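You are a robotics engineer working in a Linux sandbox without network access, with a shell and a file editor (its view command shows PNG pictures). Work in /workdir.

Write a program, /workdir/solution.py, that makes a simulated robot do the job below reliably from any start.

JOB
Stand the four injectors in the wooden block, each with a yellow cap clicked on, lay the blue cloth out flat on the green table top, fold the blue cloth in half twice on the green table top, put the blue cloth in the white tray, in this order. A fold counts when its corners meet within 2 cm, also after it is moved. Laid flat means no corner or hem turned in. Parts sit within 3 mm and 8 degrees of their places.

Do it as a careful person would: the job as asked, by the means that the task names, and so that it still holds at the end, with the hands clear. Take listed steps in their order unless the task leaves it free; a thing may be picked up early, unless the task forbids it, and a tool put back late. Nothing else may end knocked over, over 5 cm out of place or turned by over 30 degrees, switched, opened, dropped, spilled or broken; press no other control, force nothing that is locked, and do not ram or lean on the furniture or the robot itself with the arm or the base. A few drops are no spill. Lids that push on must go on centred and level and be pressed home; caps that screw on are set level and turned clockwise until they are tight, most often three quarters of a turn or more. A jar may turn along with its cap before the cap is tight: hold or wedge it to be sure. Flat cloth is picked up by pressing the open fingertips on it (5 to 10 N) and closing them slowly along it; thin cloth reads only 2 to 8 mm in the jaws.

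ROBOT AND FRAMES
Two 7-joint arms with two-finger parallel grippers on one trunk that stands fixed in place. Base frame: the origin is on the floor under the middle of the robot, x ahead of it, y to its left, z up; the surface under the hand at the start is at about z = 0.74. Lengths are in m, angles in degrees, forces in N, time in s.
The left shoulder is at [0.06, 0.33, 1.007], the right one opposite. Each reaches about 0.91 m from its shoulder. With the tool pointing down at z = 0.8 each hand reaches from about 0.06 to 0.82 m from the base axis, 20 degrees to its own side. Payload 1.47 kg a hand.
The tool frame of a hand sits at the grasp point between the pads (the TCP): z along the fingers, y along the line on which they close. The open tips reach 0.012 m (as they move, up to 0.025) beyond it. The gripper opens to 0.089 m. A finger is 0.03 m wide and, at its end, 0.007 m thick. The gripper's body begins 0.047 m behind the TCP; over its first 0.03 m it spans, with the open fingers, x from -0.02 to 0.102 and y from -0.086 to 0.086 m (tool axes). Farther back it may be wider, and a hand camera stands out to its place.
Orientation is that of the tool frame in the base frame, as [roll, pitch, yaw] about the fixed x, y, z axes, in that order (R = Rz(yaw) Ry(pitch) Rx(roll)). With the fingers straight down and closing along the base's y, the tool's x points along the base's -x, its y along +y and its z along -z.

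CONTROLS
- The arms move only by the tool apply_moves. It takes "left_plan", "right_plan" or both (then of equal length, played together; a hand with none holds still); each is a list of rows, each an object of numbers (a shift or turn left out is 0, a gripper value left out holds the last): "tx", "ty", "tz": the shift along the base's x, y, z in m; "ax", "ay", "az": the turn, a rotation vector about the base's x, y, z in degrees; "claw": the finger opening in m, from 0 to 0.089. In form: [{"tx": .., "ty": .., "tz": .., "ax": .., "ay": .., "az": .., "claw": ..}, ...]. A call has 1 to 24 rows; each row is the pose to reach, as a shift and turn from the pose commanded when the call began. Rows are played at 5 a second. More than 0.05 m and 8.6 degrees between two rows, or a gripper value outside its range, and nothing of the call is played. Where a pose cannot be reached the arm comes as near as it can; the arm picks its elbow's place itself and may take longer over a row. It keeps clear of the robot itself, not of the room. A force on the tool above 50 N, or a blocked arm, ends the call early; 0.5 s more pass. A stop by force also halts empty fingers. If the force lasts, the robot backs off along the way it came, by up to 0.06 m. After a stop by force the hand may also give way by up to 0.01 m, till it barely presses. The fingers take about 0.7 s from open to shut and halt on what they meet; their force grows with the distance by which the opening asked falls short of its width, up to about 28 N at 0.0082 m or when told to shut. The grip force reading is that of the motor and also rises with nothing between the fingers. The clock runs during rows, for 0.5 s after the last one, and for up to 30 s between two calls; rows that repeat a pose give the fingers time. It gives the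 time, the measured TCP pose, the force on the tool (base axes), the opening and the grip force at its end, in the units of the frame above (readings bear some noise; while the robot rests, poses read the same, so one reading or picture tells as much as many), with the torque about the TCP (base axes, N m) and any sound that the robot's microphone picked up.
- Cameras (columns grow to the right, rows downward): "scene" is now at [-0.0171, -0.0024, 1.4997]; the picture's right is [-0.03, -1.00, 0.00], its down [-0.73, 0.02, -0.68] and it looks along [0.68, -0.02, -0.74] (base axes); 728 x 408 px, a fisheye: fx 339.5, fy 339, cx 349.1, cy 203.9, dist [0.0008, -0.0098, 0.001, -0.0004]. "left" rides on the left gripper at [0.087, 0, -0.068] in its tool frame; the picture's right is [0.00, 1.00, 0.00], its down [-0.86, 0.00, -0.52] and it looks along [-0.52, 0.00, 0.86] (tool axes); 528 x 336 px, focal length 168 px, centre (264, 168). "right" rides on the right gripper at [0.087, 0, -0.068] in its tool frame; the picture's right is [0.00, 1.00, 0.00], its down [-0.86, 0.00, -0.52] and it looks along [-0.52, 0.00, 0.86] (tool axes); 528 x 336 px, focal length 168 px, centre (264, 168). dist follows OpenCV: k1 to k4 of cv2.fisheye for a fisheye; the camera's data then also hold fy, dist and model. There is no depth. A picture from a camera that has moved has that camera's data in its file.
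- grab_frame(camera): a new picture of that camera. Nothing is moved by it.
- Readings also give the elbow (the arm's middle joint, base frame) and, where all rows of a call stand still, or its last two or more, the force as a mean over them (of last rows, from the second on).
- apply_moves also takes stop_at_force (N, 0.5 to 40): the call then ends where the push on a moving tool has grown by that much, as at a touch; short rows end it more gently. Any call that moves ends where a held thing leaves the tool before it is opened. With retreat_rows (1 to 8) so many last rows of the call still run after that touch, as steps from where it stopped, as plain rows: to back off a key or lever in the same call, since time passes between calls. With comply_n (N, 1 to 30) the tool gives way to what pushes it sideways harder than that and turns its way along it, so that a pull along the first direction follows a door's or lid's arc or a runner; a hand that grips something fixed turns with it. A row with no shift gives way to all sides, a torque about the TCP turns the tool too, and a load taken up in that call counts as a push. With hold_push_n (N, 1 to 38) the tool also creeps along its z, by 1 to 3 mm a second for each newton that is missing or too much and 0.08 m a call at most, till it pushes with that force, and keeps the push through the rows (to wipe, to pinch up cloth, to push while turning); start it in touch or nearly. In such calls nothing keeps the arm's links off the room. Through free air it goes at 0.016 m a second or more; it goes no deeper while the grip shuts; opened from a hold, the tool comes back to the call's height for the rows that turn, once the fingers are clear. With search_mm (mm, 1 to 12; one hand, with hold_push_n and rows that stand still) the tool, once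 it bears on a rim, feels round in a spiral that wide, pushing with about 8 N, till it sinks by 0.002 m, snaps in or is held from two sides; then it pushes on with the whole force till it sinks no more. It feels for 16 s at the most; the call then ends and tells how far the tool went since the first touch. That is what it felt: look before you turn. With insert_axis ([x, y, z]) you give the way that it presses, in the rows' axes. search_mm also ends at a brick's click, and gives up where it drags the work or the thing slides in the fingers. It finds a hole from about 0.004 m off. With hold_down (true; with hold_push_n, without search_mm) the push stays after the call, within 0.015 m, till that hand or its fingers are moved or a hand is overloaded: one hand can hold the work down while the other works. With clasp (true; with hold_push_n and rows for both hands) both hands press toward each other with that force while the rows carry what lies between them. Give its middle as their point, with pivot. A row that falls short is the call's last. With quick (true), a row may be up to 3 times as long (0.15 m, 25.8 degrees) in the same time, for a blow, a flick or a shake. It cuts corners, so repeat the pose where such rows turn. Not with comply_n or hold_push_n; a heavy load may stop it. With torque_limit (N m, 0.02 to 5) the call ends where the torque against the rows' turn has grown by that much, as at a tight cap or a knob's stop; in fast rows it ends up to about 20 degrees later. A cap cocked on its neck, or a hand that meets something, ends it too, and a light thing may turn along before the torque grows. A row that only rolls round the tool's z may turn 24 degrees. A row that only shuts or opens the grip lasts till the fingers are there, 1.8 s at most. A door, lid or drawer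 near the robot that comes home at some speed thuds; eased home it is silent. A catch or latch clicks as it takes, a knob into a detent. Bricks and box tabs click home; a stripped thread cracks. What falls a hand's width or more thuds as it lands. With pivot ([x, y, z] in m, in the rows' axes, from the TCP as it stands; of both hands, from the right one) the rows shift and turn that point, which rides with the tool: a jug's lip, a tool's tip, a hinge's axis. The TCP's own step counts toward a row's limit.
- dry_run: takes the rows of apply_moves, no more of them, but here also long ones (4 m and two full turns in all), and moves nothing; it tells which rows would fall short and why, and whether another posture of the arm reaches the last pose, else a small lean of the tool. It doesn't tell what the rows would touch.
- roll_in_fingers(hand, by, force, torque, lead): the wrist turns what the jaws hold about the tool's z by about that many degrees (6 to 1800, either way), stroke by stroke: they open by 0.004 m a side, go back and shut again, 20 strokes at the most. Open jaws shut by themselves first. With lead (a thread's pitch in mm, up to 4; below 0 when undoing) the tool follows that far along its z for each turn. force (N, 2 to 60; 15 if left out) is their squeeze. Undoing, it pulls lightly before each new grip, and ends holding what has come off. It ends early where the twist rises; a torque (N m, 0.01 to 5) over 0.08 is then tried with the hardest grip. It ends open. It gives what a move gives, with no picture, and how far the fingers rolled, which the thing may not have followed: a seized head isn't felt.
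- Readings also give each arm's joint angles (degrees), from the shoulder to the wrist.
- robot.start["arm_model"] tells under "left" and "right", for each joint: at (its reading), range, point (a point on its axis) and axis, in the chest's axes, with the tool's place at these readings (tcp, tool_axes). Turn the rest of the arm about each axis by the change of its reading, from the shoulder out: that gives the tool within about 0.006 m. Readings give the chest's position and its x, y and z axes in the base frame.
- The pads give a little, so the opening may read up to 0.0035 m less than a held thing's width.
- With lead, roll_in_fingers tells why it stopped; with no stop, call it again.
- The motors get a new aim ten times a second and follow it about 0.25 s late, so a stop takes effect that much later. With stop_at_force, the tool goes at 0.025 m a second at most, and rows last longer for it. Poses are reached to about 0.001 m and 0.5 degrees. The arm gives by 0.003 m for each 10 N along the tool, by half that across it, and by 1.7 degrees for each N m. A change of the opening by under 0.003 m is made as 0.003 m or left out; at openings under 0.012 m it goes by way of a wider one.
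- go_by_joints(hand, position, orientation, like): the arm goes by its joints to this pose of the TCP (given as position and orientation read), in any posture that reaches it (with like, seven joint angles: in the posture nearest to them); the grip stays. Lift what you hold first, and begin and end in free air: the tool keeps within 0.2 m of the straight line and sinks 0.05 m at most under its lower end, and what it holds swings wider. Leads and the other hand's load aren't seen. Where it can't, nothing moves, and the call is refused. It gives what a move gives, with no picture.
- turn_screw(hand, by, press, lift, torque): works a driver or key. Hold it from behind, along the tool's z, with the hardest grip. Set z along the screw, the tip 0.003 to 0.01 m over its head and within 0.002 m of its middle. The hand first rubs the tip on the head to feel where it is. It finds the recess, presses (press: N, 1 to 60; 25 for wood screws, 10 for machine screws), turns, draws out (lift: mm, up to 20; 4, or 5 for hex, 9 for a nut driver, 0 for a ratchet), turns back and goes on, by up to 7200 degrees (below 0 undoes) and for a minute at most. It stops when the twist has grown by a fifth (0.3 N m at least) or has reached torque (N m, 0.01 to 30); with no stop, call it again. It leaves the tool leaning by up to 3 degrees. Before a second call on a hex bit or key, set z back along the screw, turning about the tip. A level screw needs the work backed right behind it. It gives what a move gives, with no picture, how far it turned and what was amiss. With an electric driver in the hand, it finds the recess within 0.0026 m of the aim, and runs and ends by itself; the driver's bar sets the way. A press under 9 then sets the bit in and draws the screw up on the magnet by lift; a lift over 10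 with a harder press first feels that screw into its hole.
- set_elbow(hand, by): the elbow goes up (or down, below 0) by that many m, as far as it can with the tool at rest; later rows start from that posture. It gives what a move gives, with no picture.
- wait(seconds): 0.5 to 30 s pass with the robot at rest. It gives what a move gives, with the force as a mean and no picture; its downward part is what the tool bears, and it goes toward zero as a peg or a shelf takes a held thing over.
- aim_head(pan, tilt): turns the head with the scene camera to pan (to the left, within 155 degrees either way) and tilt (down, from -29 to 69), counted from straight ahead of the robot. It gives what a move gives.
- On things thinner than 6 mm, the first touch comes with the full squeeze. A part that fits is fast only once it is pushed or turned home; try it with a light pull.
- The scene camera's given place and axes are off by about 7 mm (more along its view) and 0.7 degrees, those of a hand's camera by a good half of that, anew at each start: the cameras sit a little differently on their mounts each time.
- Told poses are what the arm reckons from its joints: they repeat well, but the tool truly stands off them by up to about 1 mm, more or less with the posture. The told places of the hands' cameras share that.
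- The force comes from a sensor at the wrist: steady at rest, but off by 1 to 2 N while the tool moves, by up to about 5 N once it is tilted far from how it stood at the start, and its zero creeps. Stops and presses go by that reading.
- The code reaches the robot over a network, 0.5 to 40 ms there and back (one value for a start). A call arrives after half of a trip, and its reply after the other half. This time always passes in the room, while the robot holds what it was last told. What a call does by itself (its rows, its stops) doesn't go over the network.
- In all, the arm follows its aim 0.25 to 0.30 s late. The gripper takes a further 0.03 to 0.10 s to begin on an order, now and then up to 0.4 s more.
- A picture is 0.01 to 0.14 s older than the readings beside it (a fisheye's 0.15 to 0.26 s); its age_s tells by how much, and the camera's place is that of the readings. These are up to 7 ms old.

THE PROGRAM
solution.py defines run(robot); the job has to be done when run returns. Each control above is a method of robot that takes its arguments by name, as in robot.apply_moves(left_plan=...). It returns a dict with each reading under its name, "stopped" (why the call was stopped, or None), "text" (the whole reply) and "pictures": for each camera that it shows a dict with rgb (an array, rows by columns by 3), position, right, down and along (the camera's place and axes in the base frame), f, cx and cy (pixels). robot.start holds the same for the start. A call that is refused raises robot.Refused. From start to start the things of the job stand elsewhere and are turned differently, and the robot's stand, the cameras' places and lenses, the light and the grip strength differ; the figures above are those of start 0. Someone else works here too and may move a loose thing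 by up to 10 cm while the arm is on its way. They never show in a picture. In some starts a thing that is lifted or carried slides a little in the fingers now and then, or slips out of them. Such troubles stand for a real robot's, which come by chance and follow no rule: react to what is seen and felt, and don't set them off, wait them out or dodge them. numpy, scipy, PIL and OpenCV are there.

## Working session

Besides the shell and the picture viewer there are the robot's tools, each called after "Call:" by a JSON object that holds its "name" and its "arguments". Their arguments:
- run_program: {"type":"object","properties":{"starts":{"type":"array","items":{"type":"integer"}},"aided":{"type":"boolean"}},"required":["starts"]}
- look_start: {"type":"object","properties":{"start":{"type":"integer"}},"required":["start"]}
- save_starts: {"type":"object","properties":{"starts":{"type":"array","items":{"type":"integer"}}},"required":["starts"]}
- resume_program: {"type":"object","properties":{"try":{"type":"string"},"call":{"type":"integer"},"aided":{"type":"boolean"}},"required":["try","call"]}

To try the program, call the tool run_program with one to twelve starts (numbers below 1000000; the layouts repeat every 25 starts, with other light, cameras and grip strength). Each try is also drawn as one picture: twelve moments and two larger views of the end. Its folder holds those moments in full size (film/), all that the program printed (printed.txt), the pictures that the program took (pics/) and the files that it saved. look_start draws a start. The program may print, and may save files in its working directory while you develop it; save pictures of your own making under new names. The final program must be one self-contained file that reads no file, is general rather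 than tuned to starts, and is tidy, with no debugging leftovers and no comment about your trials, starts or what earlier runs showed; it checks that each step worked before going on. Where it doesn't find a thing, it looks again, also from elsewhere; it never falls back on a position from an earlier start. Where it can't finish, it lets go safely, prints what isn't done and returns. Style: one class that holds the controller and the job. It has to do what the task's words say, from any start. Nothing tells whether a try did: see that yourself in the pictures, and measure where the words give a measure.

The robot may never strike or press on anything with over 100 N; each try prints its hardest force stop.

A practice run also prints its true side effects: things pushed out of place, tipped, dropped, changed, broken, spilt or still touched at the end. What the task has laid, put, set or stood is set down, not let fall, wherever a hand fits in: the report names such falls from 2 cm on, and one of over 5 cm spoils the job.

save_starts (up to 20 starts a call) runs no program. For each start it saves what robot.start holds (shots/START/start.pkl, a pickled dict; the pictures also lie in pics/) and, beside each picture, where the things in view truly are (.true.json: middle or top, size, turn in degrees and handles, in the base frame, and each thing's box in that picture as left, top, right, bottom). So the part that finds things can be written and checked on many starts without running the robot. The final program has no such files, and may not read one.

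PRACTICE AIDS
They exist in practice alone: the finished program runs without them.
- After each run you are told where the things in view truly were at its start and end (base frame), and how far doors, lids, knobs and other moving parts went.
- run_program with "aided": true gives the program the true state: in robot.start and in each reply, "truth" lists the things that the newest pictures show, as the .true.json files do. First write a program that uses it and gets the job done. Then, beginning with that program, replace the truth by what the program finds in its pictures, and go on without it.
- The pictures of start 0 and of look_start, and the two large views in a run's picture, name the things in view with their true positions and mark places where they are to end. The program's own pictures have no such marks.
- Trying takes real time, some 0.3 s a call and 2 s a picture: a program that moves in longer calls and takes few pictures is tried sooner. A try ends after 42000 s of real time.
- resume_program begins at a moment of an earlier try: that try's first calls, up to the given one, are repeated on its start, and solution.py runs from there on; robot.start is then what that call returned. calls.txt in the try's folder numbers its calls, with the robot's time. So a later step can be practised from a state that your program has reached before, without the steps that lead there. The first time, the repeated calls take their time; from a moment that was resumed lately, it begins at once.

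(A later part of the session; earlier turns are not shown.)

Call:
{"name": "resume_program", "arguments": {"try": "041_start126", "call": 176, "aided": true}}

```text
start 126: the program ran to its end; ended at 420 s after 20 calls; force stops 0; side effects: none; picture: runs/045_start126/film.png
truly, at the start (base frame, m): tested injector middle [0.57, 0.344, 0.802], turned -90.0 degrees; tested injector middle [0.57, 0.298, 0.802], turned -90.0 degrees; tested injector middle [0.57, 0.252, 0.802], turned -90.0 degrees; tested injector middle [0.57, 0.206, 0.802], turned -90.0 degrees; yellow dust cap middle [0.528, 0.278, 0.759], turned -95.0 degrees; yellow dust cap middle [0.524, 0.373, 0.759], turned 161.0 degrees; yellow dust cap middle [0.529, 0.33, 0.759], turned 143.0 degrees; yellow dust cap middle [0.407, 0.355, 0.759], turned 63.0 degrees; blue cloth middle [0.413, -0.366, 0.757], its own corners [[0.519, -0.292, 0.741], [0.479, -0.402, 0.741], [0.343, -0.378, 0.741], [0.331, -0.284, 0.741]], 29% lying open; green table top top [0.67, 0.09, 0.74], turned -90.0 degrees; cloth tray top [0.74, 0.275, 0.744], turned -90.0 degrees; carrying block middle [0.472, 0.275, 0.777], turned -90.0 degrees; injector board middle [0.48, 0.275, 0.77], turned -90.0 degrees; red peg middle [0.685, -0.255, 0.746], turned -4.0 degrees; yellow peg middle [0.685, -0.305, 0.746], turned 5.0 degrees
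truly, at the end (base frame, m): tested injector middle [0.57, 0.298, 0.802], turned -90.0 degrees; tested injector middle [0.57, 0.252, 0.802], turned -90.0 degrees; tested injector middle [0.57, 0.206, 0.802], turned -90.0 degrees; blue cloth middle [0.476, -0.068, 0.744], its own corners [[0.388, -0.128, 0.742], [0.39, -0.127, 0.748], [0.385, -0.117, 0.741], [0.388, -0.125, 0.741]], 27% lying open; green table top top [0.67, 0.09, 0.74], turned -90.0 degrees; cloth tray top [0.74, 0.275, 0.744], turned -90.0 degrees; red peg middle [0.685, -0.255, 0.746], turned -4.0 degrees; carrying block middle [0.472, 0.275, 0.777], turned -90.0 degrees; injector board middle [0.48, 0.275, 0.77], turned -90.0 degrees; yellow peg middle [0.685, -0.305, 0.746], turned 5.0 degrees; peg tin middle [0.795, -0.275, 0.755], turned 0.0 degrees; white tray middle [0.74, 0.275, 0.751], turned -90.0 degrees
```

Call:
{"name": "resume_program", "arguments": {"try": "041_start126", "call": 176, "aided": true}}

```text
start 126: the program ran to its end; ended at 425 s after 20 calls; force stops 0; side effects: none; picture: runs/046_start126/film.png
truly, at the start (base frame, m): tested injector middle [0.57, 0.344, 0.802], turned -90.0 degrees; tested injector middle [0.57, 0.298, 0.802], turned -90.0 degrees; tested injector middle [0.57, 0.252, 0.802], turned -90.0 degrees; tested injector middle [0.57, 0.206, 0.802], turned -90.0 degrees; yellow dust cap middle [0.528, 0.278, 0.759], turned -95.0 degrees; yellow dust cap middle [0.524, 0.373, 0.759], turned 161.0 degrees; yellow dust cap middle [0.529, 0.33, 0.759], turned 143.0 degrees; yellow dust cap middle [0.407, 0.355, 0.759], turned 63.0 degrees; blue cloth middle [0.413, -0.366, 0.757], its own corners [[0.519, -0.292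, 0.741], [0.479, -0.402, 0.741], [0.343, -0.378, 0.741], [0.331, -0.284, 0.741]], 29% lying open; green table top top [0.67, 0.09, 0.74], turned -90.0 degrees; cloth tray top [0.74, 0.275, 0.744], turned -90.0 degrees; carrying block middle [0.472, 0.275, 0.777], turned -90.0 degrees; injector board middle [0.48, 0.275, 0.77], turned -90.0 degrees; red peg middle [0.685, -0.255, 0.746], turned -4.0 degrees; yellow peg middle [0.685, -0.305, 0.746], turned 5.0 degrees
truly, at the end (base frame, m): tested injector middle [0.57, 0.298, 0.802], turned -90.0 degrees; tested injector middle [0.57, 0.252, 0.802], turned -90.0 degrees; tested injector middle [0.57, 0.206, 0.802], turned -90.0 degrees; blue cloth middle [0.476, -0.069, 0.744], its own corners [[0.387, -0.128, 0.745], [0.388, -0.125, 0.749], [0.385, -0.117, 0.741], [0.387, -0.126, 0.741]], 26% lying open; green table top top [0.67, 0.09, 0.74], turned -90.0 degrees; cloth tray top [0.74, 0.275, 0.744], turned -90.0 degrees; red peg middle [0.685, -0.255, 0.746], turned -4.0 degrees; carrying block middle [0.472, 0.275, 0.777], turned -90.0 degrees; injector board middle [0.48, 0.275, 0.77], turned -90.0 degrees; yellow peg middle [0.685, -0.305, 0.746], turned 5.0 degrees; peg tin middle [0.795, -0.275, 0.755], turned 0.0 degrees; white tray middle [0.74, 0.275, 0.751], turned -90.0 degrees
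```

Call:
{"name": "resume_program", "arguments": {"try": "041_start126", "call": 176, "aided": true}}

```text
start 126: the program ran to its end; ended at 423 s after 20 calls; force stops 0; side effects: none; picture: runs/047_start126/film.png
truly, at the start (base frame, m): tested injector middle [0.57, 0.344, 0.802], turned -90.0 degrees; tested injector middle [0.57, 0.298, 0.802], turned -90.0 degrees; tested injector middle [0.57, 0.252, 0.802], turned -90.0 degrees; tested injector middle [0.57, 0.206, 0.802], turned -90.0 degrees; yellow dust cap middle [0.528, 0.278, 0.759], turned -95.0 degrees; yellow dust cap middle [0.524, 0.373, 0.759], turned 161.0 degrees; yellow dust cap middle [0.529, 0.33, 0.759], turned 143.0 degrees; yellow dust cap middle [0.407, 0.355, 0.759], turned 63.0 degrees; blue cloth middle [0.413, -0.366, 0.757], its own corners [[0.519, -0.292, 0.741], [0.479, -0.402, 0.741], [0.343, -0.378, 0.741], [0.331, -0.284, 0.741]], 29% lying open; green table top top [0.67, 0.09, 0.74], turned -90.0 degrees; cloth tray top [0.74, 0.275, 0.744], turned -90.0 degrees; carrying block middle [0.472, 0.275, 0.777], turned -90.0 degrees; injector board middle [0.48, 0.275, 0.77], turned -90.0 degrees; red peg middle [0.685, -0.255, 0.746], turned -4.0 degrees; yellow peg middle [0.685, -0.305, 0.746], turned 5.0 degrees
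truly, at the end (base frame, m): tested injector middle [0.57, 0.298, 0.802], turned -90.0 degrees; tested injector middle [0.57, 0.252, 0.802], turned -90.0 degrees; tested injector middle [0.57, 0.206, 0.802], turned -90.0 degrees; blue cloth middle [0.475, -0.068, 0.744], its own corners [[0.385, -0.127, 0.742], [0.387, -0.125, 0.748], [0.385, -0.117, 0.741], [0.388, -0.126, 0.741]], 26% lying open; green table top top [0.67, 0.09, 0.74], turned -90.0 degrees; cloth tray top [0.74, 0.275, 0.744], turned -90.0 degrees; red peg middle [0.685, -0.255, 0.746], turned -4.0 degrees; carrying block middle [0.472, 0.275, 0.777], turned -90.0 degrees; injector board middle [0.48, 0.275, 0.77], turned -90.0 degrees; yellow peg middle [0.685, -0.305, 0.746], turned 5.0 degrees; peg tin middle [0.795, -0.275, 0.755], turned 0.0 degrees; white tray middle [0.74, 0.275, 0.751], turned -90.0 degrees
```

Call:
{"name": "resume_program", "arguments": {"try": "041_start126", "call": 176, "aided": true}}

```text
start 126: the program ran to its end; ended at 420 s after 20 calls; force stops 0; side effects: none; picture: runs/048_start126/film.png
truly, at the start (base frame, m): tested injector middle [0.57, 0.344, 0.802], turned -90.0 degrees; tested injector middle [0.57, 0.298, 0.802], turned -90.0 degrees; tested injector middle [0.57, 0.252, 0.802], turned -90.0 degrees; tested injector middle [0.57, 0.206, 0.802], turned -90.0 degrees; yellow dust cap middle [0.528, 0.278, 0.759], turned -95.0 degrees; yellow dust cap middle [0.524, 0.373, 0.759], turned 161.0 degrees; yellow dust cap middle [0.529, 0.33, 0.759], turned 143.0 degrees; yellow dust cap middle [0.407, 0.355, 0.759], turned 63.0 degrees; blue cloth middle [0.413, -0.366, 0.757], its own corners [[0.519, -0.292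, 0.741], [0.479, -0.402, 0.741], [0.343, -0.378, 0.741], [0.331, -0.284, 0.741]], 29% lying open; green table top top [0.67, 0.09, 0.74], turned -90.0 degrees; cloth tray top [0.74, 0.275, 0.744], turned -90.0 degrees; carrying block middle [0.472, 0.275, 0.777], turned -90.0 degrees; injector board middle [0.48, 0.275, 0.77], turned -90.0 degrees; red peg middle [0.685, -0.255, 0.746], turned -4.0 degrees; yellow peg middle [0.685, -0.305, 0.746], turned 5.0 degrees
truly, at the end (base frame, m): tested injector middle [0.57, 0.298, 0.802], turned -90.0 degrees; tested injector middle [0.57, 0.252, 0.802], turned -90.0 degrees; tested injector middle [0.57, 0.206, 0.802], turned -90.0 degrees; blue cloth middle [0.475, -0.067, 0.744], its own corners [[0.387, -0.128, 0.743], [0.388, -0.125, 0.748], [0.385, -0.117, 0.741], [0.387, -0.125, 0.741]], 27% lying open; green table top top [0.67, 0.09, 0.74], turned -90.0 degrees; cloth tray top [0.74, 0.275, 0.744], turned -90.0 degrees; red peg middle [0.685, -0.255, 0.746], turned -4.0 degrees; carrying block middle [0.472, 0.275, 0.777], turned -90.0 degrees; injector board middle [0.48, 0.275, 0.77], turned -90.0 degrees; yellow peg middle [0.685, -0.305, 0.746], turned 5.0 degrees; peg tin middle [0.795, -0.275, 0.755], turned 0.0 degrees; white tray middle [0.74, 0.275, 0.751], turned -90.0 degrees
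```

```bash
cd /workdir; cat runs/04[5-8]*/log.txt | grep -v "CLOTH\|fold2" | sed 's/array//g; s/  */ /g' | cut -c1-200
```

```text
{}
 #13 pinch {'right': (([0.031, 0.001, 0.008]), 0, 0.0045), 'left': (([-0.08 , -0. , 0.008]), -180, 0.0045)}
> hang2 S33 x 2 0 -1 -1 y 15 8 -6 -17 z 8 5 4 11 0.0045 0.0045
> end S13 x -4 0 1 3 y 6 -1 -4 -2 z 1 1 2 8 0.0219 0.0216
Traceback (most recent call last):
 File "solution.py", line 2103, in run
 e=j.second_fold(c); cl('end','right'); j.save()
 ~~~~~~^^
 File "solution.py", line 2059, in save
 pickle.dump(dict({k:v for k,v in vars(s).items() if k not in ('robot','state','scene','seen','truth','n','limit','cloth')},scene=sc),open('st%d.pkl'%s.n,'wb'))
 ~~~~~~~~~~~^^^^^^^^^^^^^^^^^^^^^^^^^^^^^^^^^^^^^^^^^^^^^^^^^^^^^^^^^^^^^^^^^^^^^^^^^^^^^^^^^^^^^^^^^^^^^^^^^^^^^^^^^^^^^^^^^^^^^^^^^^^^^^^^^^^^^^^^^^^^^^^^^^^^
AttributeError: Can't get local object 'run.<locals>.cl'

{'opening': 0.062}
 #13 pinch {'right': (([ 0.032, -0. , 0.008]), 1, 0.0051), 'left': (([-0.079, -0.001, 0.007]), -179, 0.0048)}
> hang2 S39 x 4 1 -1 -4 y 22 4 -10 -16 z 8 4 5 14 0.0048 0.0051
> end S12 x -3 1 1 1 y 6 -2 -4 -1 z 1 1 5 9 0.0219 0.0225
Traceback (most recent call last):
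 File "solution.py", line 2103, in run
 e=j.second_fold(c); cl('end','right'); j.save()
 ~~~~~~^^
 File "solution.py", line 2059, in save
 pickle.dump(dict({k:v for k,v in vars(s).items() if k not in ('robot','state','scene','seen','truth','n','limit','cloth')},scene=sc),open('st%d.pkl'%s.n,'wb'))
 ~~~~~~~~~~~^^^^^^^^^^^^^^^^^^^^^^^^^^^^^^^^^^^^^^^^^^^^^^^^^^^^^^^^^^^^^^^^^^^^^^^^^^^^^^^^^^^^^^^^^^^^^^^^^^^^^^^^^^^^^^^^^^^^^^^^^^^^^^^^^^^^^^^^^^^^^^^^^^^^
AttributeError: Can't get local object 'run.<locals>.cl'

{'opening': 0.074}
 #13 pinch {'right': (([ 0.031, -0. , 0.008]), 1, 0.0051), 'left': (([-0.079, -0.002, 0.007]), -179, 0.0051)}
> hang2 S36 x 3 0 -3 0 y 16 8 -5 -19 z 8 5 5 11 0.0051 0.0051
> end S11 x -3 2 -1 1 y 6 -2 -3 -1 z 1 1 2 8 0.0225 0.0219
Traceback (most recent call last):
 File "solution.py", line 2103, in run
 e=j.second_fold(c); cl('end','right'); j.save()
 ~~~~~~^^
 File "solution.py", line 2059, in save
 pickle.dump(dict({k:v for k,v in vars(s).items() if k not in ('robot','state','scene','seen','truth','n','limit','cloth')},scene=sc),open('st%d.pkl'%s.n,'wb'))
 ~~~~~~~~~~~^^^^^^^^^^^^^^^^^^^^^^^^^^^^^^^^^^^^^^^^^^^^^^^^^^^^^^^^^^^^^^^^^^^^^^^^^^^^^^^^^^^^^^^^^^^^^^^^^^^^^^^^^^^^^^^^^^^^^^^^^^^^^^^^^^^^^^^^^^^^^^^^^^^^
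AttributeError: Can't get local object 'run.<locals>.cl'

{'force': 6}
 #13 pinch {'right': (([0.033, 0. , 0.012]), 1, 0.0045), 'left': (([-0.079, -0.001, 0.012]), -179, 0.0048)}
> hang2 S32 x 2 0 -1 -1 y 15 8 -6 -17 z 8 5 5 13 0.0048 0.0045
> end S11 x -3 1 1 1 y 6 -1 -4 -1 z 1 1 3 8 0.0219 0.0216
Traceback (most recent call last):
 File "solution.py", line 2103, in run
 e=j.second_fold(c); cl('end','right'); j.save()
 ~~~~~~^^
 File "solution.py", line 2059, in save
 pickle.dump(dict({k:v for k,v in vars(s).items() if k not in ('robot','state','scene','seen','truth','n','limit','cloth')},scene=sc),open('st%d.pkl'%s.n,'wb'))
 ~~~~~~~~~~~^^^^^^^^^^^^^^^^^^^^^^^^^^^^^^^^^^^^^^^^^^^^^^^^^^^^^^^^^^^^^^^^^^^^^^^^^^^^^^^^^^^^^^^^^^^^^^^^^^^^^^^^^^^^^^^^^^^^^^^^^^^^^^^^^^^^^^^^^^^^^^^^^^^^
AttributeError: Can't get local object 'run.<locals>.cl'
```

```bash
cd /workdir && ls && ls dev && wc -l dev/[01]*.py && cat b.sh dev/build.py
```

```text
__pycache__
b.sh
cl.sh
cm.sh
data
dev
dev_old
f2.sh
fo.sh
km.sh
lg.sh
lg2.sh
pics
pv.sh
q.txt
runs
shots
sm.sh
solution.py
start0
tab.py
v.sh
00_head.py
02_pictures.py
03_shapes.py
04_finding.py
05_planning.py
06_cloth.py
10_motion.py
11_looking.py
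12_handling.py
13_injectors.py
14_cloth.py
15_folding.py
base0.py
build.py
built.py
caps.py
dbg.py
e1.py
e10.py
e11.py
e12.py
e13.py
e14.py
e15.py
e16.py
e17.py
e18.py
e19.py
e2.py
e20.py
e21.py
e22.py
e23.py
e24.py
e25.py
e26.py
e27.py
e3.py
e4.py
e5.py
e6.py
e7.py
e8.py
e9.py
ecommon.py
ed.py
fake.py
mont.py
off.py
old14.txt
old14b.txt
old14c.txt
old15.txt
old15b.txt
old_15_folding.txt
r6.py
r7.py
show.py
t1.py
t2.py
t3.py
t4.py
tcommon.py
   101 dev/00_head.py
   119 dev/02_pictures.py
    95 dev/03_shapes.py
   316 dev/04_finding.py
   111 dev/05_planning.py
    80 dev/06_cloth.py
   217 dev/10_motion.py
   167 dev/11_looking.py
   168 dev/12_handling.py
   226 dev/13_injectors.py
   291 dev/14_cloth.py
   121 dev/15_folding.py
  2012 total
#!/bin/bash
cd /workdir; (cat dev/ecommon.py; echo; cat "$@") > /tmp/x.py; python3 dev/build.py /tmp/x.py; python3 -m py_compile solution.py
import sys,glob
parts=sorted(glob.glob('/workdir/dev/[0-9][0-9]_*.py'))
s=''.join(open(p).read() for p in parts)
if len(sys.argv)>1:
    s=s.replace('\ndef run(robot):','\ndef run_final(robot):')
    s+='\n'+open('/workdir/dev/dbg.py').read()+'\n'+open(sys.argv[1]).read()
open('/workdir/solution.py','w').write(s)
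open('/workdir/dev/built.py','w').write(s)
```

```bash
cd /workdir && cat dev/15_folding.py && cat dev/e21.py
```

```text
    # ------------------------------------------------------------------ folding the cloth

    def first_fold(self, cloth):
        """Lift the cloth by the middles of two sides and draw it down doubled, with the crease ahead."""
        def effort(shift):
            return min(max(self.crease_effort(far, 11, self.spot + shift + [-0.06, 0, height], 0) for height in (0, 0.15))
                       for far in HANDS) + abs(shift[1]) - 2 * shift[0]

        end = self.spot + min(lattice((-0.01, 0.015, 0.04), (-0.05, -0.025, 0, 0.025), [0]), key=effort)
        if DEBUG: print('  fold1', end - self.spot, '%.2f' % effort(end - self.spot))
        left, right = (edge_of(cloth, 1) + edge_of(cloth, -1)) / 2
        along = unit(right - left)
        self.facing, headings = dict.fromkeys(HANDS, 0), dict.fromkeys(HANDS, -90)
        if not self.pinch({"left": (left + along * 0.018, bearing(along)), "right": (right - along * 0.018, bearing(along))}):
            return False
        half = apart(*map(self.tips, HANDS)) / 2
        self.lift(HANDS, UP * 0.08)
        path = [(-0.2, 0.19), (-0.2, 0.16), (-0.15, 0.115), (-0.09, 0.07), (-0.04, 0.025), (0, 0.011)]
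        if not self.carry({hand: [end + [x, SIDE[hand] * half, z] for x, z in path] for hand in HANDS}, headings, 0.025, -22):
            return False
        self.let_go(*HANDS, opening=0.022)
        return True

    def pull_straight(self):
        """Draw the ridges of a pinch out of both layers of the doubled cloth."""
        for way in (1, -1):
            cloth = self.see_cloth()
            ends, opposite = edge_of(cloth, way), edge_of(cloth, -way)
            spots = ends + (opposite - ends) * 0.15
            along = unit(spots[0] - spots[1])
            self.drag({hand: (spot - SIDE[hand] * along * 0.045, spot - SIDE[hand] * along * 0.01) for hand, spot in zip(HANDS, spots)})
            self.release()

    @staticmethod
    def crease_poses(far, lean, middle, turn, half=0.056):
        """The poses of two hands that hold a crease back to back, one of them farther away, leaning apart."""
        poses = {}
        for hand, sign, pitch in ((far, 1, lean), (OTHER[far], -1, 22 - lean)):
            axes = attitude(turn + 90 - 90 * sign, pitch)
            poses[hand] = (middle + heading(turn) * sign * half - TIP * axes[:, 2], axes)
        return poses

    def crease_effort(self, *placing):
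        """How hard it is for the two arms to hold a crease like this, and to keep clear of each other."""
        postures = {hand: self.posture(hand, *pose) for hand, pose in self.crease_poses(*placing).items()}
        if any(joints is None for joints in postures.values()):
            return 10.0
        return max(0.9, (0.175 - self.arm_gap(postures)) / 0.035, *(strain(joints) + (not within_reach(joints)) for joints in postures.values()))

    def second_fold(self, cloth):
        """Lift the doubled cloth by the middles of its long sides and draw it down doubled again, with the crease to the left."""
        corners, ends = edge_of(cloth, -1), edge_of(cloth, 1)
        across = unit(2 * (corners[0] - corners[1]) + ends[0] - ends[1])
        along, slope = np.cross(across, UP), ends.mean(axis=0) - corners.mean(axis=0)
        loose = corners.mean(axis=0) + across * (slope @ across / 3 - self.v["aside"])
        closed = loose + along * (slope @ along)
        path = [(-0.23, 0.146), (-0.23, 0.133), (-0.13, 0.101), (-0.085, 0.071), (-0.04, 0.027), (-0.005, 0.012), (0, 0.009)]

        def stops(turn, x, y):
            return [(loose + closed) / 2 + UP * 0.15] + [self.spot + [x, y, height] + heading(turn + 90) * ahead for ahead, height in path]

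        def effort(choice):
            far, lean, turn, x, y = choice
            placings = [((loose + closed) / 2, bearing(along))] + [(stops(turn, x, y)[index], turn) for index in (0, 1, -1)]
            return (max(self.crease_effort(far, lean, *placing) for placing in placings)
                    + (18 - lean) / 100 - turn / 100 - x - y)

        far, lean, turn, x, y = min(product(HANDS, (4, 11, 18), (0, -12, -24), (-0.05, 0, 0.05), (0.03, -0.02)), key=effort)
        if DEBUG: print('  fold2', far, lean, turn, x, y, '%.2f' % effort((far, lean, turn, x, y)))
        if not self.pinch({far: (closed - along * 0.02, bearing(along), [lean]),
                           OTHER[far]: (loose + along * 0.02, bearing(-along), [22 - lean])}, self.v["opening"], self.v["force"], 1):
            return None
        if self.width(OTHER[far]) < 0.003:
            return None
        half = apart(*map(self.tips, HANDS)) / 2
        self.follow({hand: [self.position(hand) + UP * 0.025] for hand in HANDS}, step=0.02)
        self.cl("tent", OTHER[far])
        poses = [self.crease_poses(far, lean, stop, turn, half) for stop in stops(turn, x, y)]
        self.follow({hand: [pose[hand] for pose in poses[:3]] for hand in HANDS}, step=0.025)
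        self.cl("hang2", OTHER[far])
        self.follow({hand: [pose[hand] for pose in poses[3:]] for hand in HANDS}, step=0.025)
        self.let_go(*HANDS, opening=0.022)
        return Record(middle=self.spot + [x, y, 0], turn=turn)

    def skimming(self, spot, axes, opening):
        """The pose with the tip of the lower finger just above the table at a spot."""
        tip = axes @ [0, np.sign(-axes[2, 1]) * (opening / 2 + 0.007), tip_reach(opening)]
        return at(spot, self.scene.table + 0.002 + 0.012 * abs(axes[2, 0])) - tip, axes

    def tray_poses(self, slant, turn, short):
        """The poses that draw the cloth by its crease over the tray's rim and lay it in, turned and short of the middle by so much."""
        tray = self.scene.boxes["tray"]
        axes, middle = trailing(tray.yaw + turn, -35, slant), at(tray.top, self.scene.table) - tray.turn[:, 0] * short
        return [(middle + heading(tray.yaw + 90 + turn * part) * ahead + UP * height - TIP * axes[:, 2], axes) for ahead, height, part
                in ((-0.19, 0.05, 0), (-0.08, 0.06, 0), (0.03, 0.045, 1), (0.075, 0.034, 1), (0.068, 0.017, 1))]

    def put_in_tray(self, cloth, yaw):
        """Take the folded cloth by its crease, draw it over the tray's rim and lay it in."""
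        along, outward = heading(yaw), heading(yaw + 90)
        offsets = cloth.outline - cloth.middle
        crease = cloth.middle + outward * ((offsets[np.abs(offsets @ along) < 0.02] @ outward).max() - self.v["under"])

        def grasp(slant):
            return self.skimming(crease, trailing(yaw, -48 + slant / 3, slant), 0.036)

        def effort(choice):
            slant, turn, short = choice
            poses = [grasp(slant), *self.tray_poses(*choice)]
            return max(0.7, *(strain(self.posture("left", *pose)) for pose in poses)) + slant / 100 + turn / 60 + short * 10

        slant, turn, short = min(product(range(0, 48, 4), (0, 6, 12, 20), (0, 0.015)), key=effort)
        place, axes = grasp(slant)
        self.travel("left", (place + outward * 0.03 + UP * 0.06, axes), 0.036)
        self.follow({"left": [place + outward * 0.03, place]}, step=0.012)
        self.grip("left", 0)
        if DEBUG: print('  retake', slant, turn, short, effort((slant, turn, short)), self.width("left"), self.force("left"))
        self.follow({"left": [place + outward * 0.025 + UP * 0.015, *self.tray_poses(slant, turn, short)]}, step=0.022)
        held = self.has_cloth("left")
        self.let_go("left", opening=0.022)
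        return held
def variant(i): return dict(under=0.01,force=12,opening=0.083,aside=0.003)
def run(robot):
    j=Dbg(robot); j.limit=900; t0=time.time(); j.v=variant(START)
    try:
        j.set_up(); j.scene.heaps=[]; j.park('left'); j.choose_spot()
        j.scene.things=[make_thing('injector',h+UP*0.005,UP,(n,i)) for n in ('block','rack') for i,h in enumerate(holes_of(j.scene.boxes[n]))]
        c=j.spread_cloth(False)
        j.first_fold(c); j.release()
        for k in range(3):
            c=j.see_cloth(); print('mis1',misfold(c,(CLOTH/2,CLOTH)))
            e=j.second_fold(c); j.release()
            if e is not None: break
            j.pull_straight()
        c=j.see_cloth(); o=(c.outline-e.middle)@spin([0,0,np.radians(e.turn)]); print('mis2 %.3f'%misfold(c,(CLOTH/2,CLOTH/2)),*(np.r_[o.min(0)[:2],o.max(0)[:2]]*1000).round().astype(int))
        j.park('right')
        j.put_in_tray(c,e.turn); t=j.scene.boxes['tray']; c=j.see_cloth('left',t.top,(0,),0.25,False); o=(c.outline-t.top)@t.turn; print('tray',*(np.r_[o.min(0)[:2],o.max(0)[:2]]*1000).round().astype(int))
        print('DONE',j.n,j.state['clock'],time.time()-t0)
    except Exception:
        import traceback; print(traceback.format_exc())
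```

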